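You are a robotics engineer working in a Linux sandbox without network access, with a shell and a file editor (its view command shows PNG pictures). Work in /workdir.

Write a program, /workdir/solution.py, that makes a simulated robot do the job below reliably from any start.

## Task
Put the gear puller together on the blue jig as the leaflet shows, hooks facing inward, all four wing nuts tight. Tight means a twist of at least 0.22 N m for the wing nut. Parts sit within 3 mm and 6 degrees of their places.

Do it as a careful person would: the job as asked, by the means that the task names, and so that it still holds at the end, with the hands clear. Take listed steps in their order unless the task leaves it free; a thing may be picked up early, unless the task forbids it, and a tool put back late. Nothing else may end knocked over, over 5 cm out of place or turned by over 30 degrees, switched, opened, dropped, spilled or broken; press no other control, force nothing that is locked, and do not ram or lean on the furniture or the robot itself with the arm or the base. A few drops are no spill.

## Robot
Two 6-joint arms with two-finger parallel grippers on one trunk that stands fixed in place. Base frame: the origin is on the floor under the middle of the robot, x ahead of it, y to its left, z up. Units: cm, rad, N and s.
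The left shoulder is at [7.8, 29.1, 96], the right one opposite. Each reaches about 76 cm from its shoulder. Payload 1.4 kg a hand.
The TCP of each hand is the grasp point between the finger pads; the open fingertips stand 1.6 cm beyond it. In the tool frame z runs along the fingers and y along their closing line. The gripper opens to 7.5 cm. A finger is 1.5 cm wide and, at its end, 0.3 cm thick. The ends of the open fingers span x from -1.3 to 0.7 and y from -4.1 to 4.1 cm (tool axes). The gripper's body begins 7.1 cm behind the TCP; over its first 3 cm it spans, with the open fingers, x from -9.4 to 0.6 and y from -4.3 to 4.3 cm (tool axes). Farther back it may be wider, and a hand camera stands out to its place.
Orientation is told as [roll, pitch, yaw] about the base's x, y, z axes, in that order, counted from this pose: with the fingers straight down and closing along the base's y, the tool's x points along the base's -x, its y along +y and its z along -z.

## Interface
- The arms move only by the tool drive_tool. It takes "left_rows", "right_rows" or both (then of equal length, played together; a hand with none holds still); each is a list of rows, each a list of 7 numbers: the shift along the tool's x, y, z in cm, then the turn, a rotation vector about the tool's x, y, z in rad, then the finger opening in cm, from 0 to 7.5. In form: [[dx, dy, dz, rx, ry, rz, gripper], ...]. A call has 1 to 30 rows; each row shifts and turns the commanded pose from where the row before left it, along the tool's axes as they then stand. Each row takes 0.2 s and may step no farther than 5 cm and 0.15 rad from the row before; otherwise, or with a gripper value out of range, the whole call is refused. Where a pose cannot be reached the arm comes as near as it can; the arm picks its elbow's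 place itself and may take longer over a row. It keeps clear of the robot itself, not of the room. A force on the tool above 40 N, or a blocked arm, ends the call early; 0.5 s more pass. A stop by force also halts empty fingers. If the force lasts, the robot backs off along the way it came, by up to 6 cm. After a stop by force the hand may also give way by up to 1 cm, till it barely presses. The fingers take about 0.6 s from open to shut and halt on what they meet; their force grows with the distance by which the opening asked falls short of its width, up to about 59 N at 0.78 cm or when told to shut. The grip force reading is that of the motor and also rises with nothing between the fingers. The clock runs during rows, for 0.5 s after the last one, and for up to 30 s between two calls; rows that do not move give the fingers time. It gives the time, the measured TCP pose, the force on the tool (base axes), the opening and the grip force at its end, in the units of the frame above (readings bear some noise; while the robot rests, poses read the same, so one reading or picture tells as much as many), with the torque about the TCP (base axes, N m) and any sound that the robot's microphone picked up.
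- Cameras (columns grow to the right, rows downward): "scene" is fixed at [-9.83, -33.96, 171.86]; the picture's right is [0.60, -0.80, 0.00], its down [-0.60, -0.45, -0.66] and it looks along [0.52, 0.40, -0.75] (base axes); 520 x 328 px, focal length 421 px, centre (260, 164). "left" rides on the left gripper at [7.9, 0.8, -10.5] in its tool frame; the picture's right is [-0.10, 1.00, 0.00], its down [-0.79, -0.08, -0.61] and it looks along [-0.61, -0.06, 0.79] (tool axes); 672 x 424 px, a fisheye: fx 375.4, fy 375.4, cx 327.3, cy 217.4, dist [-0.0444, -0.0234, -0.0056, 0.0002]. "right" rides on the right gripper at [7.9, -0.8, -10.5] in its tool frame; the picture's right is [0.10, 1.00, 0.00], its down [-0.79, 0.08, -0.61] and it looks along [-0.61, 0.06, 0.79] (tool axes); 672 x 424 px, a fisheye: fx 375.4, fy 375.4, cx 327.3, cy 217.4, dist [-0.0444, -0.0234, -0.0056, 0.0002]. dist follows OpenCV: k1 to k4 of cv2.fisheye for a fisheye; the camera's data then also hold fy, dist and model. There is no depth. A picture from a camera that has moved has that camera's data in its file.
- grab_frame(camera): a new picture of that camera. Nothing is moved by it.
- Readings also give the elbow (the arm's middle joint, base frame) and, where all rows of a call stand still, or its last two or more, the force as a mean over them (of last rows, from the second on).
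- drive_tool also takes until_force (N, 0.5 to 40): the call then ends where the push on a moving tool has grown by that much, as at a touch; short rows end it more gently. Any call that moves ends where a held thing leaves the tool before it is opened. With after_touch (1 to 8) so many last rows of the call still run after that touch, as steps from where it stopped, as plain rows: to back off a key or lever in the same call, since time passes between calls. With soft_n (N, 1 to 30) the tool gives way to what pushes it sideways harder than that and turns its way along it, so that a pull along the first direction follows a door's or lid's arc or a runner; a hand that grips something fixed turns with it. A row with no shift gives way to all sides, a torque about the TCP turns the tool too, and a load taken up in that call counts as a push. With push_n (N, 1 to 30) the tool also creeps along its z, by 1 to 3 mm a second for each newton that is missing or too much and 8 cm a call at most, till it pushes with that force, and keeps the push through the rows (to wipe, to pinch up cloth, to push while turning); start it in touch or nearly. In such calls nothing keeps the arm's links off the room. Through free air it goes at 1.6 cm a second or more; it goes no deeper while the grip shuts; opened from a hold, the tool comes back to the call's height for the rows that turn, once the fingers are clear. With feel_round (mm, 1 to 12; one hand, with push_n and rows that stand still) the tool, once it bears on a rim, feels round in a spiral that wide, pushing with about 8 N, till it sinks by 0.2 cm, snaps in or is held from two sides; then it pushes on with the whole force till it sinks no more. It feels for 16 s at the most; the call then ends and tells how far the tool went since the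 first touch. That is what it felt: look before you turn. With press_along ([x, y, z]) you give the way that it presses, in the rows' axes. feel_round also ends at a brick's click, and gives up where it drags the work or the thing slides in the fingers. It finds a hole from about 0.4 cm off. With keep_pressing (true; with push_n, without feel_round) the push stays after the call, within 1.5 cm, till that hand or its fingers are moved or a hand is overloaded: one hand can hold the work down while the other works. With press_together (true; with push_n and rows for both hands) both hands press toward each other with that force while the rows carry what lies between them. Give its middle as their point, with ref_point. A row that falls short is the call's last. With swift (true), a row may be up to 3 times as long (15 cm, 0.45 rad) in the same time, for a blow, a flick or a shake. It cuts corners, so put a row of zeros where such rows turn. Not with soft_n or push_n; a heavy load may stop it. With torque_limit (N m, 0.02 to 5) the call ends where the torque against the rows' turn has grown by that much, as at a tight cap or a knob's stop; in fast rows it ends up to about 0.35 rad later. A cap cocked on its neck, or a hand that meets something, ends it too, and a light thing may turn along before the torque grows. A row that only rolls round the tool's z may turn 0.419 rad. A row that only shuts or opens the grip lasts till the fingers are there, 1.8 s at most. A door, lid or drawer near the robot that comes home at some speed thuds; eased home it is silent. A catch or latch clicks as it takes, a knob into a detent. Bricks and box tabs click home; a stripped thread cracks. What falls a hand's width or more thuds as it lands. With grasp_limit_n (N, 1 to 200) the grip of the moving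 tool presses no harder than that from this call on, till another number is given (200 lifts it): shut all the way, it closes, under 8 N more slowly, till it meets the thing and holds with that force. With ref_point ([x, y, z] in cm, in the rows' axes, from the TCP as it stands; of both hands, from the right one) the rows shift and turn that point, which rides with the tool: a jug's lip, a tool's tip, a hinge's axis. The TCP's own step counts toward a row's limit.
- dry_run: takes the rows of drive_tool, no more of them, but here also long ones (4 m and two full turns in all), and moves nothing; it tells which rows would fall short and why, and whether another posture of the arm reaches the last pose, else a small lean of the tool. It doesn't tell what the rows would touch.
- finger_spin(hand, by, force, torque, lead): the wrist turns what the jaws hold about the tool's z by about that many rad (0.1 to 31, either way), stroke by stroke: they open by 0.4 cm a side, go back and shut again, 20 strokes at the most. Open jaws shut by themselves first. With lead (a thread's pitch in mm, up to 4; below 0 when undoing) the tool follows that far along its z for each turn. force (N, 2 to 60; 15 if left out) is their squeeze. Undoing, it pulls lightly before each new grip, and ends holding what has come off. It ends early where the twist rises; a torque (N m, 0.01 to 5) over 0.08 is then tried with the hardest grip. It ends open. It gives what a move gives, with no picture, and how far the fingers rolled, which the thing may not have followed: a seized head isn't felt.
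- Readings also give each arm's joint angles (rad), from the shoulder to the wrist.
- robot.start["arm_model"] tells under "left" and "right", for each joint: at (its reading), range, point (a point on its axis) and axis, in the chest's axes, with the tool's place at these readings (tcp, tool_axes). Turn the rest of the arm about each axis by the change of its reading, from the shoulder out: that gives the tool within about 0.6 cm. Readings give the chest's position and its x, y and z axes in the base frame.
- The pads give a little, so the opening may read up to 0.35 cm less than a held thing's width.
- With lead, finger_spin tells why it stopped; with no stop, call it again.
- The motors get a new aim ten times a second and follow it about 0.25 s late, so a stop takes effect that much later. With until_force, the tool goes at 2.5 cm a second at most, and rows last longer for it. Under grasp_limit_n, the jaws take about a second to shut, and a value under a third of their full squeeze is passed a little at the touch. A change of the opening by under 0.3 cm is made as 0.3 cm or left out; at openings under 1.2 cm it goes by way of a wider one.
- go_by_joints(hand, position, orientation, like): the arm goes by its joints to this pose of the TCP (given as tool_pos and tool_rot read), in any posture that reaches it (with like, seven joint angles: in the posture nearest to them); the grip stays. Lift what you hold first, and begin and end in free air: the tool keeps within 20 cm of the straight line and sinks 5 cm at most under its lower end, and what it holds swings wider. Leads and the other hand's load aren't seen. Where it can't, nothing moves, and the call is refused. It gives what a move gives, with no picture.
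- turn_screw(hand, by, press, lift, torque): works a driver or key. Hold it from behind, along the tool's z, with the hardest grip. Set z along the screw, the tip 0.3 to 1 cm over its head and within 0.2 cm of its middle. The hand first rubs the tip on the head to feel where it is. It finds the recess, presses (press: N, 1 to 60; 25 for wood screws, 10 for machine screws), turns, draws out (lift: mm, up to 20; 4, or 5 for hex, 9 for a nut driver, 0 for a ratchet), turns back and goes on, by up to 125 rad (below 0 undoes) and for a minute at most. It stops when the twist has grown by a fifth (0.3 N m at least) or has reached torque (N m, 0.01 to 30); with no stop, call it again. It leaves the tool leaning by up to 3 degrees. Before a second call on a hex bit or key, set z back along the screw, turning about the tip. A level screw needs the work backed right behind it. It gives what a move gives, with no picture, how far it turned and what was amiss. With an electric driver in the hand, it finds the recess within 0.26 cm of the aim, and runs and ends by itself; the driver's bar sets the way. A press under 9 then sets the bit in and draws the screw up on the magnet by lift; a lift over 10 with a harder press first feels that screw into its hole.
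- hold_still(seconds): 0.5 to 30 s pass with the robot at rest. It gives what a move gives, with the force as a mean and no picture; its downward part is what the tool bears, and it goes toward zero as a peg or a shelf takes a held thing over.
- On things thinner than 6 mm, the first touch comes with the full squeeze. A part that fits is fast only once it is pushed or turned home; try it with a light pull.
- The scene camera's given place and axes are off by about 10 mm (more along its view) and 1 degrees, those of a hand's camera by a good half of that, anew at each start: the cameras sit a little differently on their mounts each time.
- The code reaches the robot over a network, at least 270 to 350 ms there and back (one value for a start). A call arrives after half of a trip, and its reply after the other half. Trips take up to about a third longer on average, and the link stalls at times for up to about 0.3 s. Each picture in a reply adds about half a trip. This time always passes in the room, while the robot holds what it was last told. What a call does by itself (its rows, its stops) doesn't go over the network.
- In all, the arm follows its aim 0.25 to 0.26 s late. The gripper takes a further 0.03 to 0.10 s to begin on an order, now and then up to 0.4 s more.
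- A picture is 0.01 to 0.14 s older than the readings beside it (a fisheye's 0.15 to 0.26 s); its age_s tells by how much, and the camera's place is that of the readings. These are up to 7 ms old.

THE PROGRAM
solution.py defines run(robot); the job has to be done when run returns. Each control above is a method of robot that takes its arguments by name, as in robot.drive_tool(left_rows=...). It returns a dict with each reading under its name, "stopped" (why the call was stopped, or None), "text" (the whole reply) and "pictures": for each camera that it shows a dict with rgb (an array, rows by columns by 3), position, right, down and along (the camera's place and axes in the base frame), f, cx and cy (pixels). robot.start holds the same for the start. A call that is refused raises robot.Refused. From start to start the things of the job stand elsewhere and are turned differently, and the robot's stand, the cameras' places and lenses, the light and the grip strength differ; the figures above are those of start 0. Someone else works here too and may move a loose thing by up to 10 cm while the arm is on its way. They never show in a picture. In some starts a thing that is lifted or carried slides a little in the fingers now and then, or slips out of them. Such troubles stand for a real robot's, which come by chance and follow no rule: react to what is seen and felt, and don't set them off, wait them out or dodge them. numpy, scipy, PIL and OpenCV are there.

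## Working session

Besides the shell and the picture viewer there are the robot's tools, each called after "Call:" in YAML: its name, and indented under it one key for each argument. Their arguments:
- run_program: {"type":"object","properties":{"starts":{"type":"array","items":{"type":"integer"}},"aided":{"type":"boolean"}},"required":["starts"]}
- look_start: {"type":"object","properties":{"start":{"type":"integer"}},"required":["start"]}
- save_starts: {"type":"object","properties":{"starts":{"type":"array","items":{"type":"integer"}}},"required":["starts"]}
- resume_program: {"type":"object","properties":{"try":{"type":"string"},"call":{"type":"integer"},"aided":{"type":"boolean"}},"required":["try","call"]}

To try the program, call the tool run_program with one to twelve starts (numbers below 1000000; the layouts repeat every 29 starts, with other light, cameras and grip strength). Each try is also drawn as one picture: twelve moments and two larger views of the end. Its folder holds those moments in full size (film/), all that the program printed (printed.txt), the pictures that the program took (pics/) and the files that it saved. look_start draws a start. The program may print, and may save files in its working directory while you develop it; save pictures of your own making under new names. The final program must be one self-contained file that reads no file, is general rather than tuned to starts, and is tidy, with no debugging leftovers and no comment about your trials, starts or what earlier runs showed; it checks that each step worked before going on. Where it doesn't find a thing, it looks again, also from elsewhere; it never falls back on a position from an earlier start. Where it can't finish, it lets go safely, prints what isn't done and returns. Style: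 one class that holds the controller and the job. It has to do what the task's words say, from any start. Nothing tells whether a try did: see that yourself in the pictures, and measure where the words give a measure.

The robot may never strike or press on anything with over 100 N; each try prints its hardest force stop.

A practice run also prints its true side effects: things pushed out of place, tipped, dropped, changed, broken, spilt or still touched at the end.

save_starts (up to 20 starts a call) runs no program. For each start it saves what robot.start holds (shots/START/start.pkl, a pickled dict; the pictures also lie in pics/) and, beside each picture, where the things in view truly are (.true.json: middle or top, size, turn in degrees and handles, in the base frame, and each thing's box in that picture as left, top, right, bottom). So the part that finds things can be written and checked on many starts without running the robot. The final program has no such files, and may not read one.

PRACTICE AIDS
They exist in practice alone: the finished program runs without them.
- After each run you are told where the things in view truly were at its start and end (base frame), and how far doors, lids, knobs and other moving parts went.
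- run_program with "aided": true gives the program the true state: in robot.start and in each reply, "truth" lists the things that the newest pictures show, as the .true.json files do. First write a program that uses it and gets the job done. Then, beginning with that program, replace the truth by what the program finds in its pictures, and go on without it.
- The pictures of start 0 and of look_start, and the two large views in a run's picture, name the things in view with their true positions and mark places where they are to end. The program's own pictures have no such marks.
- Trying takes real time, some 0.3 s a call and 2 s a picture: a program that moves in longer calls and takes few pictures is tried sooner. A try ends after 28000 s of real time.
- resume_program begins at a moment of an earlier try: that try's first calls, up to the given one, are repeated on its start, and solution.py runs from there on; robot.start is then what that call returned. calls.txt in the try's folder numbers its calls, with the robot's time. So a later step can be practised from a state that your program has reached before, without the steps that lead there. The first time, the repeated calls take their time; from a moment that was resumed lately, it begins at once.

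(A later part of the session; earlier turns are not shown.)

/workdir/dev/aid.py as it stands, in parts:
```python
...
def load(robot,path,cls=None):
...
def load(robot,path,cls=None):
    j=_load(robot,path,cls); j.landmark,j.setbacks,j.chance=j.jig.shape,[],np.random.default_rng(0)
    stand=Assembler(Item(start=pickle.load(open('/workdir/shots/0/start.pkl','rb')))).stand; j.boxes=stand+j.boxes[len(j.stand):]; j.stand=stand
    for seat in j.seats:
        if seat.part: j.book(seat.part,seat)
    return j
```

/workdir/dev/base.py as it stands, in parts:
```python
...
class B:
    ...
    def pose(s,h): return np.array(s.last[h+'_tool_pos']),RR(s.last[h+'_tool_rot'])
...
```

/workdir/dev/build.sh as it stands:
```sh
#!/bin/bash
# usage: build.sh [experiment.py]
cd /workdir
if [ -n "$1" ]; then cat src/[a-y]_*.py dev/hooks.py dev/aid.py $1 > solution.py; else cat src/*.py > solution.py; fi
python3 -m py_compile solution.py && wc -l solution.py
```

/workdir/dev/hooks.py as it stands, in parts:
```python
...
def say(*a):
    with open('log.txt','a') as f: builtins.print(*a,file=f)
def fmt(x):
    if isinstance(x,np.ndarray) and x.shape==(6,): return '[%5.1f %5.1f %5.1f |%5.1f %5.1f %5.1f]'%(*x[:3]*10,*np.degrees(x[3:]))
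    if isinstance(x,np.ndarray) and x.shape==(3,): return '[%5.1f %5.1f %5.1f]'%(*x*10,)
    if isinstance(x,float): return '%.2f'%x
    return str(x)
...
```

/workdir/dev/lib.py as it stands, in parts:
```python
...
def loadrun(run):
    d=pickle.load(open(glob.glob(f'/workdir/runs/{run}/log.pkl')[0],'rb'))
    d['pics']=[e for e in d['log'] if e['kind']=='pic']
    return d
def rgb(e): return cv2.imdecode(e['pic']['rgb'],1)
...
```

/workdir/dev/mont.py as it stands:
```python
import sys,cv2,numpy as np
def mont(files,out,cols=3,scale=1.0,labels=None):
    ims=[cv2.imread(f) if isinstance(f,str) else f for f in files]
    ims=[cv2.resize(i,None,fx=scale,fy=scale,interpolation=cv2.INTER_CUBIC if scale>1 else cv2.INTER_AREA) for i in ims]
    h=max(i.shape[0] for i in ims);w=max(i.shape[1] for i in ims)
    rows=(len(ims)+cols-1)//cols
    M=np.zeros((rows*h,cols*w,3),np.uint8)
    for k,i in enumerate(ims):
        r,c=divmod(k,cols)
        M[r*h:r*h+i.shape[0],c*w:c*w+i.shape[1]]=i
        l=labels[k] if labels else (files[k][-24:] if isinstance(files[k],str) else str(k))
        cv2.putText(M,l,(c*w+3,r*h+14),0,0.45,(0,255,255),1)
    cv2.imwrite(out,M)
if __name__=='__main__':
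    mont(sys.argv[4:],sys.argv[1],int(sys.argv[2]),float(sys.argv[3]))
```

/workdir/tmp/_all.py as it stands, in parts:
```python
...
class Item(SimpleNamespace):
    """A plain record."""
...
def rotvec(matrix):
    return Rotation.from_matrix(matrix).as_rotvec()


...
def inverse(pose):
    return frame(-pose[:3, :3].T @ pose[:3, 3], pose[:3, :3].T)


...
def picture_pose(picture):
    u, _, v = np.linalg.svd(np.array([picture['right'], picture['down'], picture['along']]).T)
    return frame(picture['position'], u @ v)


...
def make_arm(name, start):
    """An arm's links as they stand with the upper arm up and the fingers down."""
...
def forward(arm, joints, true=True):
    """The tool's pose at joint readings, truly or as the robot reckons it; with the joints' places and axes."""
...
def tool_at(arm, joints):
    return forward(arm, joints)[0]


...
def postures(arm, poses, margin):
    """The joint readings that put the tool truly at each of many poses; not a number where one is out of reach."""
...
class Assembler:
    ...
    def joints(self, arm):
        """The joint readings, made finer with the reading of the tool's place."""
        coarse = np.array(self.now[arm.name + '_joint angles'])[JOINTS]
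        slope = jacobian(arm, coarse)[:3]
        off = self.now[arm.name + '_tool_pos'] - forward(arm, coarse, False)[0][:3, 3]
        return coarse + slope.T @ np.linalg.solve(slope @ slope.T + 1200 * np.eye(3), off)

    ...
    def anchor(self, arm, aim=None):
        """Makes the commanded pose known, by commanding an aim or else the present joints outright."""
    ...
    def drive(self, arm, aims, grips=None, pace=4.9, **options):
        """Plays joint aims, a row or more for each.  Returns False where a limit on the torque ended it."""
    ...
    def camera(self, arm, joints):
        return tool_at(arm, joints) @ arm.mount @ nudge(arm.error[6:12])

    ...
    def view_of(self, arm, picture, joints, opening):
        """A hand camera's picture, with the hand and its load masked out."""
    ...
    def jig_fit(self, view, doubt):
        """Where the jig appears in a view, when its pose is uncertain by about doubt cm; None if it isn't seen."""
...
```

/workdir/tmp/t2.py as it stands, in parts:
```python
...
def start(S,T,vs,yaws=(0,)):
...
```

```bash
cd /workdir; cat > dev/x2.py <<'EOF'
LIMIT=8
class Exp(Dev):
    def rep(s,tag,arm,ref):
        q=s.joints(arm); T=forward(arm,q,False)[0]; A=forward(arm,arm.aim,False)[0]
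        say('%-10s'%tag,'t',s.now['time_s'],'q-ref',((q-ref)*1e3).round(),'aim-ref',((arm.aim-ref)*1e3).round(),'lag',((arm.aim-q)*1e3).round(),'dp',fmt(A[:3,3]-T[:3,3]),'F',s.now[arm.name+'_ft_force'])
    def probe(s,mode):
        arm=s.arms[0]; s.anchor(arm); s.active=arm; arm.sag*=0
        null=np.array([0,-0.5,1,-0.5,0,0]); sh=np.eye(6)[1]
        for elbow in (1.0,0.65,0.5,0.4):
            ref=np.array([0.7,1.2-0.5*elbow,elbow,1.45-0.5*elbow+0.1,1.57,0]); say('=== elbow',elbow,forward(arm,ref,False)[0][:3,3])
            s.drive(arm,[ref,ref]); s.rep('there',arm,ref); s.anchor(arm,ref); s.rep('anchor',arm,ref)
            for name,step in (('null+',0.1*null),('null-',-0.1*null),('sh+',0.06*sh),('sh-',-0.06*sh),('zero',0*sh)):
                if mode==0: s.drive(arm,[ref+step]*2)
                elif mode==1: s.anchor(arm,ref+step)
                else: s.drive(arm,[arm.aim+(ref+step-arm.aim)*k/8 for k in range(1,9)])
                s.rep(name,arm,ref)
                s.now=s.robot.hold_still(seconds=1); s.rep('  hold',arm,ref)
                s.drive(arm,[arm.aim]*5); s.rep('  zeros',arm,ref)
def run(robot):
    j=Exp(robot)
    try: j.probe(int(robot.start['left_tool_pos'][0]*100+robot.start['left_tool_pos'][1]*100+0.5)%3)
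    except Exception: say(traceback.format_exc())
EOF
python3 - <<'EOF'
import pickle
for s in range(8):
    try:
        st=pickle.load(open(f'/workdir/shots/{s}/start.pkl','rb')); print(s,int(st['left_tool_pos'][0]*100+st['left_tool_pos'][1]*100+0.5)%3)
    except Exception as e: print(e)
EOF
dev/build.sh dev/x2.py
```

```text
0 1
1 1
2 2
3 2
4 0
5 0
6 1
7 2
2177 solution.py
```

Call:
run_program:
  starts: [0,2,4]

```text
start 0: the program ran to its end; ended at 112 s after 69 calls; force stops 0; side effects: none; picture: runs/033_start0/film.png
truly, at the start (base frame, cm): puller yoke middle [57.0, 56.4, 76.6], turned -27.0 degrees; puller jaw middle [37.2, 49.9, 75.5], turned 175.0 degrees; puller jaw middle [25.2, 32.3, 74.6], turned 3.0 degrees; link bolt middle [32.0, 11.3, 76.0], turned 89.0 degrees; puller link middle [53.4, -8.3, 75.9], turned 0.0 degrees; brass washer middle [37.8, -8.3, 75.8], turned -90.0 degrees; link bolt middle [46.2, -2.3, 76.0], turned 155.0 degrees; puller link middle [53.4, -14.1, 75.9], turned 0.0 degrees; brass washer middle [37.8, -14.1, 75.8], turned -90.0 degrees; link bolt middle [66.5, -22.9, 76.0], turned 145.0 degrees; puller link middle [53.4, -19.9, 75.9], turned 0.0 degrees; brass washer middle [37.8, -19.9, 75.8], turned -90.0 degrees; link bolt middle [62.7, -2.7, 76.0], turned -11.0 degrees; puller link middle [53.4, -25.7, 75.9], turned 0.0 degrees; brass washer middle [37.8, -25.7, 75.8], turned -90.0 degrees; wing nut middle [33.5, 27.0, 75.1], turned 146.0 degrees
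truly, at the end (base frame, cm): puller yoke middle [57.0, 56.4, 76.6], turned -27.0 degrees; puller jaw middle [37.2, 49.9, 75.5], turned 175.0 degrees; puller jaw middle [25.2, 32.3, 74.6], turned 3.0 degrees; link bolt middle [32.0, 11.3, 76.0], turned 89.0 degrees; puller link middle [53.4, -8.3, 75.9], turned 0.0 degrees; brass washer middle [37.8, -8.3, 75.8], turned -90.0 degrees; link bolt middle [46.2, -2.3, 76.0], turned 155.0 degrees; puller link middle [53.4, -14.1, 75.9], turned 0.0 degrees; brass washer middle [37.8, -14.1, 75.8], turned -90.0 degrees; link bolt middle [66.5, -22.9, 76.0], turned 145.0 degrees; puller link middle [53.4, -19.9, 75.9], turned 0.0 degrees; brass washer middle [37.8, -19.9, 75.8], turned -90.0 degrees; link bolt middle [62.7, -2.7, 76.0], turned -11.0 degrees; puller link middle [53.4, -25.7, 75.9], turned 0.0 degrees; brass washer middle [37.8, -25.7, 75.8], turned -90.0 degrees; wing nut middle [33.5, 27.0, 75.1], turned 146.0 degrees

start 2: the program ran to its end; ended at 132 s after 69 calls; force stops 0; side effects: none; picture: runs/033_start2/film.png
truly, at the start (base frame, cm): puller yoke middle [57.9, 43.5, 76.2], turned 153.0 degrees; puller jaw middle [34.5, 28.9, 75.5], turned -179.0 degrees; puller jaw middle [42.9, -2.7, 75.6], turned 59.0 degrees; link bolt middle [53.8, -53.3, 76.0], turned -16.0 degrees; puller link middle [53.4, -28.3, 75.9], turned 0.0 degrees; brass washer middle [37.8, -28.3, 75.8], turned -90.0 degrees; link bolt middle [42.4, -23.2, 76.0], turned -111.0 degrees; puller link middle [53.4, -34.1, 75.9], turned 0.0 degrees; brass washer middle [37.8, -34.1, 75.8], turned -90.0 degrees; link bolt middle [27.8, -17.9, 76.0], turned 179.0 degrees; puller link middle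 [53.4, -39.9, 75.9], turned 0.0 degrees; brass washer middle [37.8, -39.9, 75.8], turned -90.0 degrees; link bolt middle [62.3, -11.4, 76.0], turned -20.0 degrees; puller link middle [53.4, -45.7, 75.9], turned 0.0 degrees; brass washer middle [37.8, -45.7, 75.8], turned -90.0 degrees; wing nut middle [27.5, -12.3, 75.1], turned 124.0 degrees
truly, at the end (base frame, cm): puller yoke middle [57.9, 43.5, 76.2], turned 153.0 degrees; puller jaw middle [34.5, 28.9, 75.5], turned -179.0 degrees; puller jaw middle [42.9, -2.7, 75.6], turned 59.0 degrees; link bolt middle [53.8, -53.3, 76.0], turned -16.0 degrees; puller link middle [53.4, -28.3, 75.9], turned 0.0 degrees; brass washer middle [37.8, -28.3, 75.8], turned -90.0 degrees; link bolt middle [42.4, -23.2, 76.0], turned -111.0 degrees; puller link middle [53.4, -34.1, 75.9], turned 0.0 degrees; brass washer middle [37.8, -34.1, 75.8], turned -90.0 degrees; link bolt middle [27.8, -17.9, 76.0], turned 179.0 degrees; puller link middle [53.4, -39.9, 75.9], turned 0.0 degrees; brass washer middle [37.8, -39.9, 75.8], turned -90.0 degrees; link bolt middle [62.3, -11.4, 76.0], turned -20.0 degrees; puller link middle [53.4, -45.7, 75.9], turned 0.0 degrees; brass washer middle [37.8, -45.7, 75.8], turned -90.0 degrees; wing nut middle [27.5, -12.3, 75.1], turned 124.0 degrees

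start 4: the program ran to its end; ended at 112 s after 69 calls; force stops 0; side effects: none; picture: runs/033_start4/film.png
truly, at the start (base frame, cm): puller yoke middle [58.6, 60.7, 76.6], turned -161.0 degrees; puller jaw middle [36.3, 60.2, 75.5], turned -172.0 degrees; puller jaw middle [47.2, 32.7, 75.6], turned -48.0 degrees; link bolt middle [33.4, 12.5, 74.7], turned 95.0 degrees; puller link middle [53.4, 1.7, 75.9], turned 0.0 degrees; brass washer middle [37.8, 1.7, 75.8], turned -90.0 degrees; link bolt middle [66.7, -4.4, 76.0], turned -93.0 degrees; puller link middle [53.4, -4.1, 75.9], turned 0.0 degrees; brass washer middle [37.8, -4.1, 75.8], turned -90.0 degrees; link bolt middle [27.1, 16.0, 76.0], turned -36.0 degrees; puller link middle [53.4, -9.9, 75.9], turned 0.0 degrees; brass washer middle [37.8, -9.9, 75.8], turned -90.0 degrees; link bolt middle [64.7, -22.6, 76.0], turned -176.0 degrees; puller link middle [53.4, -15.7, 75.9], turned 0.0 degrees; brass washer middle [37.8, -15.7, 75.8], turned -90.0 degrees; wing nut middle [56.5, -28.3, 75.1], turned -74.0 degrees
truly, at the end (base frame, cm): puller yoke middle [58.6, 60.7, 76.6], turned -161.0 degrees; puller jaw middle [36.3, 60.2, 75.5], turned -172.0 degrees; puller jaw middle [47.2, 32.7, 75.6], turned -48.0 degrees; link bolt middle [33.4, 12.5, 74.7], turned 95.0 degrees; puller link middle [53.4, 1.7, 75.9], turned 0.0 degrees; brass washer middle [37.8, 1.7, 75.8], turned -90.0 degrees; link bolt middle [66.7, -4.4, 76.0], turned -93.0 degrees; puller link middle [53.4, -4.1, 75.9], turned 0.0 degrees; brass washer middle [37.8, -4.1, 75.8], turned -90.0 degrees; link bolt middle [27.1, 16.0, 76.0], turned -36.0 degrees; puller link middle [53.4, -9.9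, 75.9], turned 0.0 degrees; brass washer middle [37.8, -9.9, 75.8], turned -90.0 degrees; link bolt middle [64.7, -22.6, 76.0], turned -176.0 degrees; puller link middle [53.4, -15.7, 75.9], turned 0.0 degrees; brass washer middle [37.8, -15.7, 75.8], turned -90.0 degrees; wing nut middle [56.5, -28.3, 75.1], turned -74.0 degrees
```

```bash
cd /workdir; for s in 4 0; do echo "#### $s"; grep -v '^  hold' runs/033_start$s/log.txt | sed 's/ t [0-9.]* / /; s/\.//g; s/  */ /g; s/aim-ref \[[^]]*\]//' | cut -c1-120 | head -52; done; grep -A1 "null+\|sh+" runs/033_start4/log.txt | tail -6
```

```text
#### 4
=== elbow 10 [4361 -169 951 ]
there q-ref [ 2 -16 7 34 -8 17]  lag [ -2 16 -7 -34 8 -17] dp [ 90 -39 -39] F [-52, 35, -17]
anchor q-ref [ 1 -15 5 34 -8 16]  lag [ -1 15 -5 -34 8 -16] dp [ 87 -38 -40] F [-44, 45, -17]
null+ q-ref [ 1 -21 86 -20 -8 14]  lag [ -1 -29 14 -30 8 -14] dp [ 50 -10 106] F [36, -45, 08]
 zeros q-ref [ 1 -21 87 -24 -8 14]  lag [ -1 -29 13 -26 8 -14] dp [ 45 -05 105] F [34, -30, 17]
null- q-ref [ 0 23 -94 23 -8 14]  lag [ -0 27 -6 27 8 -14] dp [ -26 50 -127] F [-35, 27, -21]
 zeros q-ref [ -0 24 -94 27 -8 14]  lag [ 0 26 -6 23 8 -14] dp [ -20 42 -118] F [-38, 38, -19]
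sh+ q-ref [ 1 31 -5 23 -8 14]  lag [ -1 29 5 -23 8 -14] dp [ 43 -04 -143] F [07, 00, 14]
 zeros q-ref [ 1 31 -5 22 -8 14]  lag [ -1 29 5 -22 8 -14] dp [ 42 -03 -139] F [-02, -03, 24]
sh- q-ref [ -0 -32 -2 20 -8 14]  lag [ 0 -28 2 -20 8 -14] dp [ 42 -12 139] F [16, -19, -15]
 zeros q-ref [ -0 -32 -2 20 -8 12]  lag [ 0 -28 2 -20 8 -12] dp [ 41 -12 136] F [21, -13, 01]
zero q-ref [ 0 -26 -4 21 -8 12]  lag [ -0 26 4 -21 8 -12] dp [ 45 -13 -124] F [-19, 27, 09]
 zeros q-ref [ 0 -26 -3 20 -8 12]  lag [ -0 26 3 -20 8 -12] dp [ 43 -11 -122] F [-25, 15, 00]
=== elbow 065 [4543 -323 9615]
there q-ref [ -0 -24 11 -26 -8 12]  lag [ 0 24 -11 26 8 -12] dp [ -20 41 -103] F [-63, 42, -27]
anchor q-ref [ 0 -25 13 -19 -8 12]  lag [ -0 25 -13 19 8 -12] dp [ -05 31 -96] F [-48, 50, -23]
null+ q-ref [ 0 -33 78 -28 -8 12]  lag [ -0 -17 22 -22 8 -12] dp [ 22 06 31] F [42, -31, 22]
 zeros q-ref [ 0 -34 80 -28 -8 12]  lag [ -0 -16 20 -22 8 -12] dp [ 25 04 30] F [37, -26, 15]
null- q-ref [ 1 27 -93 30 -8 12]  lag [ -1 23 -7 20 8 -12] dp [ -12 41 -106] F [-55, 44, -28]
 zeros q-ref [ 1 29 -95 35 -8 12]  lag [ -1 21 -5 15 8 -12] dp [ -05 35 -98] F [-45, 50, -26]
sh+ q-ref [-0 26 15 7 -8 12]  lag [ 0 34 -15 -7 8 -12] dp [ 40 -10 -121] F [-19, 24, 01]
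 zeros q-ref [-0 27 15 7 -8 12]  lag [ 0 33 -15 -7 8 -12] dp [ 39 -11 -117] F [-24, 27, 08]
sh- q-ref [ -2 -41 22 2 -8 12]  lag [ 2 -19 -22 -2 8 -12] dp [ 33 -15 162] F [42, -35, 24]
 zeros q-ref [ -2 -41 22 2 -8 10]  lag [ 2 -19 -22 -2 8 -10] dp [ 32 -15 160] F [46, -32, 09]
zero q-ref [ 0 -34 17 5 -6 10]  lag [ -0 34 -17 -5 6 -10] dp [ 42 -16 -117] F [-39, 32, -02]
 zeros q-ref [ 0 -34 17 5 -6 10]  lag [ -0 34 -17 -5 6 -10] dp [ 42 -16 -115] F [-27, 20, -10]
=== elbow 05 [459 -362 9638]
there q-ref [ 0 -37 38 -33 -6 10]  lag [ -0 37 -38 33 6 -10] dp [ -04 25 -94] F [-70, 52, -38]
anchor q-ref [ 0 -29 20 -22 -6 10]  lag [ -0 29 -20 22 6 -10] dp [ -06 25 -99] F [-63, 50, -34]
null+ q-ref [ 0 -44 92 -36 -6 10]  lag [ -0 -6 8 -14 6 -10] dp [ 26 -01 16] F [30, -30, 23]
 zeros q-ref [ 0 -43 92 -36 -6 10]  lag [ -0 -7 8 -14 6 -10] dp [ 26 -01 17] F [32, -18, 22]
null- q-ref [ -0 20 -111 28 -6 10]  lag [ 0 30 11 22 6 -10] dp [ -39 49 -198] F [-16, 10, 04]
 zeros q-ref [ -0 22 -111 32 -6 10]  lag [ 0 28 11 18 6 -10] dp [ -32 44 -182] F [-23, 14, -01]
sh+ q-ref [ 2 29 -4 14 -6 10]  lag [ -2 31 4 -14 6 -10] dp [ 31 04 -159] F [-07, 02, 12]
 zeros q-ref [ 2 31 -4 14 -6 10]  lag [ -2 29 4 -14 6 -10] dp [ 31 04 -152] F [-06, -01, 13]
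sh- q-ref [ -1 -32 10 9 -8 10]  lag [ 1 -28 -10 -9 8 -10] dp [ 31 -08 174] F [04, -07, -07]
 zeros q-ref [ -1 -33 8 9 -8 10]  lag [ 1 -27 -8 -9 8 -10] dp [ 28 -07 163] F [07, 02, -14]
zero q-ref [ 0 -13 -15 18 -6 10]  lag [ -0 13 15 -18 6 -10] dp [ 27 -03 -98] F [-60, 43, -24]
 zeros q-ref [ 0 -11 -18 18 -6 9]  lag [ -0 11 18 -18 6 -9] dp [ 23 00 -99] F [-57, 43, -19]
=== elbow 04 [461 -379 9645]
there q-ref [ 0 -19 -11 -10 -6 9]  lag [-0 19 11 10 6 -9] dp [ -17 35 -133] F [-34, 29, -12]
anchor q-ref [ -0 -9 -20 1 -6 9]  lag [ 0 9 20 -1 6 -9] dp [ -10 25 -103] F [-38, 33, -18]
null+ q-ref [ 0 -30 80 -20 -6 9]  lag [ -0 -20 20 -30 6 -9] dp [ 44 -15 58] F [03, -08, 07]
 zeros q-ref [ 0 -31 80 -20 -6 9]  lag [ -0 -19 20 -30 6 -9] dp [ 43 -15 56] F [03, -12, -05]
null- q-ref [ 0 4 -68 11 -6 9]  lag [ -0 46 -32 39 6 -9] dp [ -25 42 -164] F [-09, 08, 00]
 zeros q-ref [ 1 23 -77 25 -6 9]  lag [ -1 27 -23 25 6 -9] dp [ -10 30 -87] F [-25, 15, -13]
sh+ q-ref [ 2 20 19 6 -6 9]  lag [ -2 40 -19 -6 6 -9] dp [ 43 -04 -145] F [-07, -03, 16]
 zeros q-ref [ 2 21 19 4 -6 9]  lag [ -2 39 -19 -4 6 -9] dp [ 39 -03 -140] F [05, -01, 10]
sh- q-ref [ -0 -0 -33 10 -6 9]  lag [ 0 -60 33 -10 6 -9] dp [ -16 31 214] F [13, -10, -08]
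 zeros q-ref [ -0 -2 -33 10 -6 9]  lag [ 0 -58 33 -10 6 -9] dp [ -16 31 206] F [13, 01, -16]
zero q-ref [ -1 5 -44 15 -6 9]  lag [ 1 -5 44 -15 6 -9] dp [ -13 21 -89] F [-35, 21, -02]
 zeros q-ref [ -1 7 -46 15 -6 9]  lag [ 1 -7 46 -15 6 -9] dp [ -15 22 -88] F [-26, 18, -06]
#### 0
=== elbow 10 [4361 -169 9509]
there q-ref [ -7 -37 39 21 -10 14]  lag [ 7 37 -39 -21 10 -14] dp [ 93 -94 -44] F [-44, 41, -29]
anchor q-ref [ -6 -24 22 20 -10 10]  lag [ 6 24 -22 -20 10 -10] dp [ 66 -65 -39] F [-58, 45, -21]
null+ q-ref [ -5 -27 78 -17 -8 10]  lag [ 5 -23 22 -33 8 -10] dp [ 21 -27 59] F [34, -15, 06]
 zeros q-ref [ -5 -28 80 -27 -8 10]  lag [ 5 -22 20 -23 8 -10] dp [ 05 -13 51] F [56, -26, 20]
null- q-ref [ -5 19 -80 18 -8 10]  lag [ 5 31 -20 32 8 -10] dp [ -33 20 -109] F [-52, 46, -19]
 zeros q-ref [ -5 26 -82 36 -8 10]  lag [ 5 24 -18 14 8 -10] dp [ -02 -06 -66] F [-58, 52, -28]
sh+ q-ref [ -5 35 -13 25 -8 10]  lag [ 5 25 13 -25 8 -10] dp [ 16 -19 -144] F [04, -04, 15]
 zeros q-ref [ -4 36 -10 16 -8 10]  lag [ 4 24 10 -16 8 -10] dp [ 05 -08 -135] F [06, 08, 18]
sh- q-ref [ -5 -30 -9 15 -8 10]  lag [ 5 -30 9 -15 8 -10] dp [ 09 -13 123] F [41, -24, 27]
 zeros q-ref [ -4 -40 -7 15 -8 10]  lag [ 4 -20 7 -15 8 -10] dp [ 11 -13 81] F [30, -17, 13]
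zero q-ref [ -4 -26 -9 15 -8 10]  lag [ 4 26 9 -15 8 -10] dp [ 13 -11 -143] F [-06, 18, 12]
 zeros q-ref [ -4 -25 -7 15 -8 10]  lag [ 4 25 7 -15 8 -10] dp [ 16 -13 -131] F [-06, 11, 11]
=== elbow 065 [4543 -323 9615]
there q-ref [ -3 -30 31 -31 -8 10]  lag [ 3 30 -31 31 8 -10] dp [ -16 14 -74] F [-64, 50, -36]
anchor q-ref [ -3 -27 20 -17 -8 10]  lag [ 3 27 -20 17 8 -10] dp [ -04 04 -81] F [-67, 64, -34]
null+ q-ref [ -3 -32 74 -22 -8 10]  lag [ 3 -18 26 -28 8 -10] dp [ 17 -14 25] F [40, -31, 26]
 zeros q-ref [ -3 -34 79 -27 -8 10]  lag [ 3 -16 21 -23 8 -10] dp [ 13 -09 27] F [39, -36, 25]
null- q-ref [ -4 20 -86 21 -8 10]  lag [ 4 30 -14 29 8 -10] dp [ -34 28 -124] F [-54, 54, -23]
 zeros q-ref [ -3 26 -86 35 -8 10]  lag [ 3 24 -14 15 8 -10] dp [ -09 10 -89] F [-50, 59, -23]
sh+ q-ref [-3 34 -9 21 -8 10]  lag [ 3 26 9 -21 8 -10] dp [ 24 -15 -147] F [-13, 15, 09]
 zeros q-ref [ -2 39 -10 21 -8 10]  lag [ 2 21 10 -21 8 -10] dp [ 25 -15 -121] F [-24, 17, 02]
sh- q-ref [ -2 -34 6 9 -8 10]  lag [ 2 -26 -6 -9 8 -10] dp [ 24 -12 154] F [28, -23, 08]
 zeros q-ref [ -2 -40 6 9 -8 9]  lag [ 2 -20 -6 -9 8 -9] dp [ 25 -12 121] F [31, -20, 02]
zero q-ref [ -2 -30 4 11 -6 9]  lag [ 2 30 -4 -11 6 -9] dp [ 30 -19 -130] F [-32, 33, -08]
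 zeros q-ref [ -2 -29 4 11 -6 9]  lag [ 2 29 -4 -11 6 -9] dp [ 31 -18 -122] F [-26, 21, -09]
=== elbow 05 [459 -362 9637]
there q-ref [ -1 -42 53 -36 -6 9]  lag [ 1 42 -53 36 6 -9] dp [ 02 07 -77] F [-69, 53, -27]
anchor q-ref [ -1 -30 29 -26 -6 9]  lag [ 1 30 -29 26 6 -9] dp [ -08 16 -83] F [-68, 53, -24]
null+ q-ref [ -2 -37 88 -31 -6 9]  lag [ 2 -13 12 -19 6 -9] dp [ 25 -12 40] F [37, -31, 23]
 zeros q-ref [ -1 -37 90 -35 -6 9]  lag [ 1 -13 10 -15 6 -9] dp [ 19 -07 41] F [50, -24, 12]
null- q-ref [ -1 4 -54 7 -6 9]  lag [ 1 46 -46 43 6 -9] dp [ -21 27 -124] F [-52, 39, -24]
 zeros q-ref [ -0 17 -62 23 -6 9]  lag [ 0 33 -38 27 6 -9] dp [ 00 15 -76] F [-44, 47, -24]
sh+ q-ref [-0 26 3 12 -6 9]  lag [ 0 34 -3 -12 6 -9] dp [ 29 -09 -156] F [08, 05, 05]
 zeros q-ref [-2 25 24 -5 -6 9]  lag [ 2 35 -24 5 6 -9] dp [ 20 -09 -108] F [19, -14, 13]
sh- q-ref [-1 -9 10 -3 -6 9]  lag [ 1 -51 -10 3 6 -9] dp [ 04 11 282] F [02, 03, -14]
 zeros q-ref [ -1 -21 1 -3 -6 9]  lag [ 1 -39 -1 3 6 -9] dp [ -06 19 195] F [05, -08, -23]
zero q-ref [ -2 -18 -1 -1 -6 9]  lag [ 2 18 1 1 6 -9] dp [ 01 05 -92] F [-42, 29, -05]
 zeros q-ref [ -2 -16 -3 -1 -6 7]  lag [ 2 16 3 1 6 -7] dp [ -02 06 -90] F [-35, 35, -09]
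=== elbow 04 [461 -38 9645]
there q-ref [ -1 -31 28 -22 -6 9]  lag [ 1 31 -28 22 6 -9] dp [ -04 11 -86] F [-51, 44, -19]
anchor q-ref [ -2 -27 19 -15 -6 9]  lag [ 2 27 -19 15 6 -9] dp [ -01 09 -91] F [-39, 38, -23]
null+ q-ref [ -2 -38 73 -25 -6 7]  lag [ 2 -12 27 -25 6 -7] dp [ 17 -08 -04] F [28, -12, 10]
 zeros q-ref [ -2 -38 75 -27 -6 7]  lag [ 2 -12 25 -23 6 -7] dp [ 17 -08 -01] F [29, -15, 21]
null- q-ref [ -1 14 -72 17 -6 7]  lag [ 1 36 -28 33 6 -7] dp [ -26 31 -121] F [-24, 21, -08]
 zeros q-ref [ -1 21 -74 27 -6 7]  lag [ 1 29 -26 23 6 -7] dp [ -10 16 -86] F [-23, 10, -05]
sh+ q-ref [-1 33 -6 20 -6 7]  lag [ 1 27 6 -20 6 -7] dp [ 33 -15 -143] F [00, -03, 22]
 zeros q-ref [-1 35 -6 15 -6 7]  lag [ 1 25 6 -15 6 -7] dp [ 23 -07 -139] F [-10, 00, 14]
sh- q-ref [ -0 -17 -0 11 -6 7]  lag [ 0 -43 0 -11 6 -7] dp [ 20 -01 222] F [29, -19, 06]
 zeros q-ref [ -0 -33 -0 11 -6 7]  lag [ 0 -27 0 -11 6 -7] dp [ 22 -03 141] F [25, -14, -06]
zero q-ref [ -2 -38 56 -13 -6 7]  lag [ 2 38 -56 13 6 -7] dp [ 41 -28 -40] F [17, -12, 09]
 zeros q-ref [ -2 -31 45 -8 -6 7]  lag [ 2 31 -45 8 6 -7] dp [ 37 -26 -34] F [-39, 38, -20]
--
null+      t 87.9 q-ref [  0. -30.  80. -20.  -6.   9.] aim-ref [  0. -50. 100. -50.   0.   0.] lag [ -0. -20.  20. -30.   6.  -9.] dp [  4.4  -1.5   5.8] F [0.3, -0.8, 0.7]
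  hold     t 89.8 q-ref [  1. -30.  80. -20.  -6.   9.] aim-ref [  0. -50. 100. -50.   0.   0.] lag [ -1. -20.  20. -30.   6.  -9.] dp [  4.4  -1.4   5.6] F [1.0, -0.8, -0.7]
--
sh+        t 97.9 q-ref [ 2. 20. 19.  6. -6.  9.] aim-ref [ 0. 60.  0.  0.  0.  0.] lag [ -2.  40. -19.  -6.   6.  -9.] dp [  4.3  -0.4 -14.5] F [-0.7, -0.3, 1.6]
  hold     t 99.7 q-ref [ 2. 21. 19.  4. -6.  9.] aim-ref [ 0. 60.  0.  0.  0.  0.] lag [ -2.  39. -19.  -4.   6.  -9.] dp [  4.0  -0.2 -14.3] F [0.5, 0.5, 1.3]
```

```bash
cd /workdir; grep " jig " runs/032_start42/log.txt | awk '$1>570 && $1<700'; CY=212 python3 dev/pic.py 032_start42:572,587,634,654 420 1 all; python3 - <<'EOF'
import cv2
im=cv2.imread('/workdir/tmp/a.png'); print(im.shape)
EOF
```

```text
572 jig 0.77 [  1.0  -0.5   1.4]
587 jig None [  0.0   0.0   0.0]
594 jig 0.73 [  1.0  -1.1   2.1]
594 jig 0.78 [  1.0  -0.0   1.5]
594 jig 0.70 [  1.7  -1.5   2.1]
596 jig 0.71 [  1.2  -1.0   2.2]
606 jig 0.63 [  2.9  -1.4   1.6]
621 jig 0.73 [  1.9  -0.5   1.3]
621 jig 0.74 [  1.0   0.1   2.2]
621 jig 0.69 [  1.5  -0.9   1.8]
623 jig 0.71 [  1.0  -1.0   1.8]
634 jig None [  0.0   0.0   0.0]
641 jig 0.71 [  1.7  -0.7   1.8]
641 jig 0.74 [  1.2   0.2   1.9]
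641 jig 0.70 [  1.3  -0.9   2.0]
643 jig 0.70 [  1.4  -1.1   2.1]
654 jig 0.67 [ 10.3  -5.0   3.0]
666 jig 0.65 [  6.2  -4.7   1.4]
679 jig 0.66 [  8.0  -5.7   2.3]
694 jig None [  0.0   0.0   0.0]
694 jig 0.57 [  1.9  -0.6   1.2]
694 jig None [  0.0   0.0   0.0]
(672, 1260, 3)
```

View /workdir/tmp/a.png

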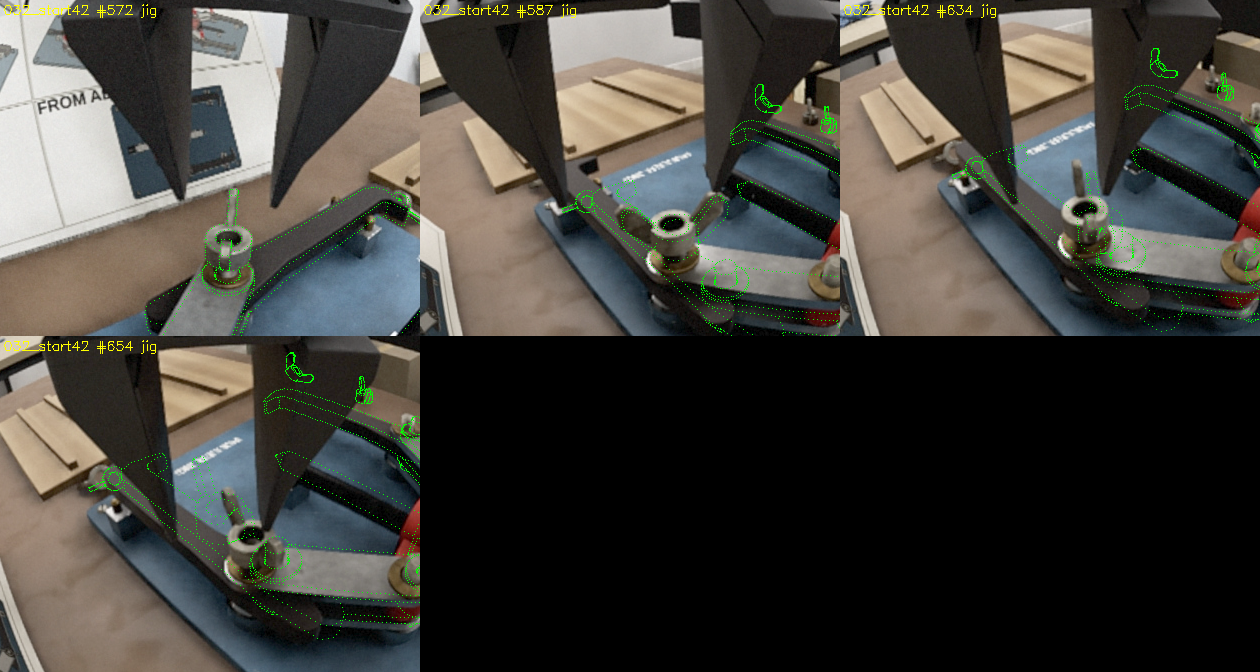

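```bash
cd /workdir; cat > tmp/anom.py <<'EOF'
exec(open('/workdir/dev/lib.py').read())
say=print
class Dev(Assembler): pass
Spy=lambda r:r
exec(open('/workdir/dev/aid.py').read())
def study(run,st,lo,hi):
    D=loadrun(run); j=load(Item(start=D['start']),f'/workdir/runs/{run}/state_{st}.pkl'); A={a.name:a for a in j.arms}; j.note=lambda *a:0
    print(run,[a.error[:6] for a in j.arms])
    for e in D['pics']:
        if lo<=e['n']<=hi and e['op']<7:
            a=A[e['h']]; p=dict(e['pic']);p['rgb']=rgb(e); v=j.view_of(a,p,e['q'],e['op']); best=None
            for d4,dn in [(0,0),(-.04,0),(-.08,0),(-.12,0),(.04,0),(.08,0)]:
                q=e['q']+np.array([0,0,0,d4,0,0]); v.pose,v.tool=j.camera(a,q),tool_at(a,q); f=j.jig_fit(v,0.7)
                if f and (best is None or f.match>best[0]): best=(f.match,j.jig.pose@inverse(f.pose)@v.tool)
                if best and best[0]>0.62: break
            if best is None: print(e['n'],e['h'][0],'none',e['q']); continue
            T=tool_at(a,e['q']); qt=postures(a,best[1],-0.3); d=(qt-e['q'])*1e3
            print(e['n'],e['h'][0],'%.2f'%best[0],'q',e['q'].round(2),'true-read',d.round(),'dp',((best[1]-T)[:3,3]*10).round(1),'rot',(rotvec(best[1][:3,:3]@T[:3,:3].T)*1e3).round(),'lag',((e['aim']-e['q'])*1e3).round())
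study(sys.argv[1],sys.argv[2],int(sys.argv[3]),int(sys.argv[4]))
EOF
python3 tmp/anom.py 032_start42 s15 570 690 & python3 tmp/anom.py 032_start39 s15 600 900 > tmp/o2.txt; wait; cat tmp/o2.txt
```

```text
032_start42 [array([-0.019,  0.012,  0.012,  0.051,  0.014,  0.   ]), array([ 0.022,  0.014,  0.004, -0.008, -0.   , -0.021])]
572 r 0.72 q [0.66 1.21 0.48 1.36 1.98 1.4 ] true-read [  2.  11. -17.  12.   1.   6.] dp [-0.8  0.4 -1.4] rot [-3.  3. -4.] lag [ -3.  32. -21.  22.  -1.  -5.]
587 l 0.53 q [ 0.54  1.2   0.43  1.3   1.11 -1.5 ] true-read [ -10. -141.  342. -172.   -7.    4.] dp [-14.6  13.3 -17.7] rot [ 9. 31. 13.] lag [ -5.  40. -39. 101.  -1.  -6.]
606 l 0.66 q [ 0.58  1.12  0.63  1.22  1.21 -1.28] true-read [  1. -50. 103. -58.   3.   3.] dp [-3.9  2.6 -1.6] rot [ 0. -5.  3.] lag [ -0.  36. -37.  35.   2.  -4.]
634 l 0.68 q [ 0.58  1.22  0.44  1.32  1.22 -1.53] true-read [   1. -119.  286. -149.    3.    2.] dp [-12.3   8.  -13.5] rot [12. 14.  1.] lag [ -1.  39. -27.  66.   1.  -4.]
654 l 0.67 q [ 0.6   1.25  0.44  1.32  1.29 -1.59] true-read [   4. -144.  296. -160.    2.    3.] dp [-10.3   5.   -3.1] rot [-2. -7. -1.] lag [  3. -15.  11.  -8.   0.   6.]
666 l 0.64 q [ 0.58  1.21  0.49  1.29  1.22 -1.26] true-read [  -1. -111.  222. -124.    1.    4.] dp [-6.2  4.6 -1.3] rot [-6. -9.  5.] lag [ -0.  46. -62.  44.   0.  -5.]
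679 l 0.66 q [ 0.61  1.29  0.43  1.3   1.3  -1.2 ] true-read [  -0. -148.  302. -170.    1.    6.] dp [-8.1  5.7 -2.5] rot [ -8. -12.   6.] lag [ -6.  -9. -33.  48.  -0.  -2.]
032_start39 [array([ 0.006,  0.027, -0.007, -0.018, -0.034, -0.009]), array([ 0.009,  0.013, -0.005,  0.022,  0.092, -0.014])]
601 r 0.67 q [0.52 0.94 1.08 0.91 1.46 0.04] true-read [ -5.   9. -17.  13.  -4.  -4.] dp [ 1.4 -1.2 -0.1] rot [1. 6. 1.] lag [ -3.  24.  17. -30.   7.  13.]
606 r 0.69 q [0.52 0.97 1.08 0.89 1.46 0.04] true-read [ -3.   9. -17.  16.  -5.  -5.] dp [ 0.3 -0.9  0. ] rot [-1.  9.  2.] lag [-1. 32.  3. 10. -1.  3.]
609 r 0.71 q [0.52 0.94 1.02 0.98 1.46 0.04] true-read [ -4.  12. -20.  16.  -4.  -5.] dp [ 0.8 -1.2 -0.6] rot [-1.  9.  2.] lag [  1. -35. -25.  24.   1.  -3.]
612 r none [-0.698  0.663  1.553  0.852  1.558  0.959]
617 r none [-0.699  0.693  1.557  0.811  1.553  0.948]
621 r 0.73 q [ 0.46  0.76  1.41  0.84  1.47 -0.03] true-read [ -2.   9. -16.  13.  -1.  -1.] dp [ 1.2 -0.2  0.3] rot [-2.  5. -1.] lag [-12.  28.   9. -21.   4.  11.]
625 r 0.80 q [ 0.46  0.79  1.41  0.81  1.48 -0.04] true-read [ -3.   9. -18.  18.  -4.   1.] dp [ 0.6 -0.4  0.6] rot [-1.  9. -3.] lag [ 1. 27.  5.  2. -0.  9.]
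628 r 0.75 q [ 0.46  0.75  1.37  0.9   1.48 -0.03] true-read [-1.  6. -9.  9. -1. -2.] dp [ 0.4 -0.4  0. ] rot [-1.  5.  1.] lag [  1. -31. -24.  28.   0.  -2.]
631 r none [-0.159  0.961  1.209  0.351  1.479  0.006]
639 r none [-0.155  1.087  0.981  0.445  1.455 -0.016]
643 r 0.69 q [ 0.22  1.15  0.71  0.95  0.95 -0.97] true-read [ -0.  15. -18.   9.  -2.  -1.] dp [ 0.2  0.3 -2.8] rot [0. 5. 1.] lag [-10. -44.   9. -21. -19.  12.]
656 r 0.78 q [0.43 1.16 0.59 1.07 2.03 1.12] true-read [  0. -14.  33. -15.   4.   0.] dp [-1.7 -1.5 -1.3] rot [-5.  2. -2.] lag [ 0. -2. 13.  5.  0. -2.]
666 r 0.77 q [0.41 1.06 0.79 0.89 1.95 0.85] true-read [  1. -11.  27. -11.   0.  -1.] dp [-2.5 -0.6 -1.5] rot [-2.  4.  2.] lag [  0. -42.  -8.  18.  -1.  -1.]
673 r 0.76 q [0.37 1.02 0.89 0.75 1.75 0.53] true-read [-5. -2.  7.  5. -4. -1.] dp [-1.9 -2.8 -1.5] rot [-0. 11. -2.] lag [ -3. -32. -32.  35.  -0.  -2.]
681 r 0.76 q [0.42 0.96 1.01 0.66 2.   0.76] true-read [  2. -12.  27. -16.   1.  -3.] dp [-2.5 -0.  -0.9] rot [-2. -1.  4.] lag [ -1. -33. -14.  17.   1.  -2.]
688 r 0.75 q [0.37 1.05 0.84 0.78 1.74 0.5 ] true-read [ 1. -5. 11. -1. -2. -1.] dp [-2.1  0.4 -0.6] rot [-0.  5.  3.] lag [  2. -48.  -6.  16.  -1.  -2.]
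696 r 0.76 q [0.42 0.95 1.04 0.64 1.97 0.73] true-read [ 0. -8. 19. -5. -0. -1.] dp [-2.9 -1.  -1.6] rot [-3.  6.  2.] lag [ -1. -43.  -7.  15.  -1.  -3.]
704 r 0.73 q [0.4  1.02 0.9  0.76 1.9  0.72] true-read [  0. -11.  26. -14.  -1.  -1.] dp [-2.1 -0.5 -1.5] rot [-0.  2.  1.] lag [ -0. -45.  -6.  15.  -2.  -2.]
712 r 0.75 q [0.42 1.18 0.55 1.08 2.01 1.  ] true-read [  4. -32.  69. -36.   5.  -1.] dp [-3.3  0.2 -1.5] rot [-6. -1.  3.] lag [ 5. 27. -5. 19. -1. -3.]
720 r 0.71 q [0.38 1.11 0.7  0.93 1.82 0.71] true-read [  2. -15.  34. -16.   3.   3.] dp [-2.5 -0.3 -1.5] rot [-3.  2. -2.] lag [  0. -46.  15.   1.  -2.  -3.]
728 r 0.73 q [0.42 1.11 0.67 1.   2.   0.97] true-read [  3. -12.  33. -18.  10.   4.] dp [-1.5 -0.7 -1.9] rot [-8. -3. -4.] lag [  0. -27. -20.  21.  -1.  -3.]
735 r 0.70 q [0.38 1.05 0.83 0.82 1.8  0.64] true-read [-0. -3.  9.  2.  1.  5.] dp [-2.1 -1.2 -1.4] rot [-2.  7. -6.] lag [ -1. -33. -27.  29.  -1.  -3.]
743 r 0.73 q [0.42 1.13 0.65 1.   1.98 0.95] true-read [ -1. -25.  55. -28.   4.  -2.] dp [-2.4 -2.4 -1.5] rot [-5.  0. -1.] lag [ -2. -35.  -3.  16.  -2.  -5.]
751 r 0.71 q [0.38 1.08 0.77 0.86 1.79 0.61] true-read [-2. -3. 12. -2.  0.  3.] dp [-1.6 -1.7 -1.8] rot [-1.  6. -5.] lag [  1. -51.  13.   2.  -1.  -3.]
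761 r 0.75 q [0.42 1.08 0.75 0.93 1.97 0.9 ] true-read [  1. -14.  32. -17.   4.   1.] dp [-1.9 -1.  -1.4] rot [-4. -1. -1.] lag [ -2. -31. -35.  37.  -1.  -3.]
771 r 0.74 q [0.38 1.02 0.92 0.73 1.77 0.56] true-read [-5. -2.  7.  4. -1.  1.] dp [-1.6 -3.3 -1.8] rot [-2.  9. -6.] lag [ -4. -47.  -3.  12.  -3.  -5.]
781 r 0.74 q [0.41 1.06 0.81 0.87 1.96 0.87] true-read [ 2. -8. 21. -9.  2. -1.] dp [-2.2 -0.2 -1.5] rot [-3.  3.  2.] lag [  2. -28. -35.  32.  -1.  -3.]
791 r 0.72 q [0.38 1.03 0.89 0.77 1.76 0.58] true-read [ 1.  3. -1. 10. -1.  2.] dp [-2.3 -0.3 -1.7] rot [-2. 10. -1.] lag [  1. -41. -13.  20.  -1.  -2.]
800 r 0.74 q [0.41 1.03 0.89 0.79 1.98 0.83] true-read [  4. -10.  24. -10.   3.  -1.] dp [-3.   0.4 -1.3] rot [-5.  3.  3.] lag [  0. -36. -26.  33.  -1.  -3.]
809 r 0.73 q [0.37 0.98 0.99 0.65 1.74 0.51] true-read [  1. -12.  28. -12.   3.   4.] dp [-2.9 -1.1 -1.2] rot [-2.  1. -4.] lag [  2. -39.   7.  17.  -0.  -3.]
817 r 0.72 q [0.44 0.93 1.11 0.56 2.03 0.75] true-read [  4. -13.  31. -17.   5.  -1.] dp [-3.6 -0.2 -1.8] rot [-5. -0.  2.] lag [  1. -40. -13.  22.  -2.  -3.]
844 r 0.70 q [0.43 1.13 0.72 0.94 2.03 1.02] true-read [  1. -35.  78. -52.   4.  -9.] dp [-2.6 -1.6 -1.9] rot [-4. -7.  6.] lag [  1. -29. -36.  34.   0.  -3.]
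854 r 0.67 q [0.42 1.17 0.59 1.02 2.01 0.99] true-read [  2. -49. 109. -62.   9.  -3.] dp [-4.2 -2.2 -2.9] rot [-9. -4.  1.] lag [ 2. 21. -1. 19.  1. -2.]
863 r 0.69 q [0.4  1.22 0.53 1.05 1.93 0.96] true-read [   1.  -79.  165. -101.    4.  -10.] dp [-3.8 -1.8 -1.3] rot [ -2. -13.   8.] lag [-0.  5. 16.  6.  1. -3.]
875 r 0.70 q [0.41 1.09 0.76 0.9  1.93 0.82] true-read [  1. -44.  95. -64.   1. -11.] dp [-3.5 -1.1 -1.8] rot [-1. -9. 11.] lag [ -1. -26. -37.  32.  -0.  -3.]
879 r 0.70 q [0.3  0.74 1.46 0.73 1.97 1.16] true-read [ -0.   7. -12.  15.   2.   5.] dp [-0.4 -0.4 -0.3] rot [-3.  7. -5.] lag [ -1.  26.   2. -14.  -2.  14.]
886 r 0.67 q [0.26 0.78 1.42 0.69 1.95 1.13] true-read [ -2.   7. -10.  16.   2.   3.] dp [-1.1 -1.4 -1.1] rot [-5. 11. -5.] lag [ -4. -38. -20.  17.   1.  -2.]
890 r 0.64 q [ 0.38  1.08  0.86  0.86  1.07 -0.81] true-read [-4.  3.  2. -1. -5. -3.] dp [ 0.1 -1.8 -1.8] rot [3. 4. 0.] lag [ -3.  20.  21. -34.  14.   9.]
900 r 0.73 q [0.53 1.19 0.56 1.15 1.94 1.1 ] true-read [ -1. -10.  23.  -7.  -0.  -2.] dp [-1.6 -1.8 -0.8] rot [-4.  5.  1.] lag [ -5.  37. -32.  30.   0.  -4.]
```

```bash
cd /workdir; cat > tmp/anom2.py <<'EOF'
exec(open('/workdir/dev/lib.py').read())
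for run in sys.argv[1:]:
    D=loadrun(run); A={n:make_arm(n,D['start']) for n in ('left','right')}; last=None; out=[]
    for e in D['log']:
        if e['kind']=='move': last=e
        elif last and last['n']==e['n']-1 and last['h']==e['h']:
            a=A[e['h']]; C=forward(a,last['q'],False)[0]@a.mount; P=picture_pose(e['pic']); d=np.linalg.norm((C-P)[:3,3])*10
            out.append((d,e['n'],last['q'][2],((P-C)[:3,3]*10).round(1)))
    print(run,'median',np.median([o[0] for o in out]).round(2),[(o[1],round(o[2],2),o[3]) for o in out if o[0]>2.5][:20])
EOF
python3 tmp/anom2.py 032_start42 032_start53 032_start39
```

```text
032_start42 median 0.88 [(20, np.float64(2.03), array([ 2.5, -1. , -0.7])), (587, np.float64(0.43), array([ 1.8, -1.4, -3.1])), (634, np.float64(0.44), array([ 1.7, -1.5, -4.1])), (666, np.float64(0.49), array([ 2.2, -1.5,  1.3])), (706, np.float64(1.03), array([ 2.3, -0.8, -0.4])), (1233, np.float64(1.28), array([ 2.4, -0.3,  0.6]))]
032_start53 median 0.58 []
032_start39 median 0.84 [(999, np.float64(0.71), array([-0.5,  0.1,  2.6])), (1073, np.float64(0.39), array([-5.6, -2.6, -5.9])), (1125, np.float64(0.42), array([-3.4, -1.6, -0.9]))]
```

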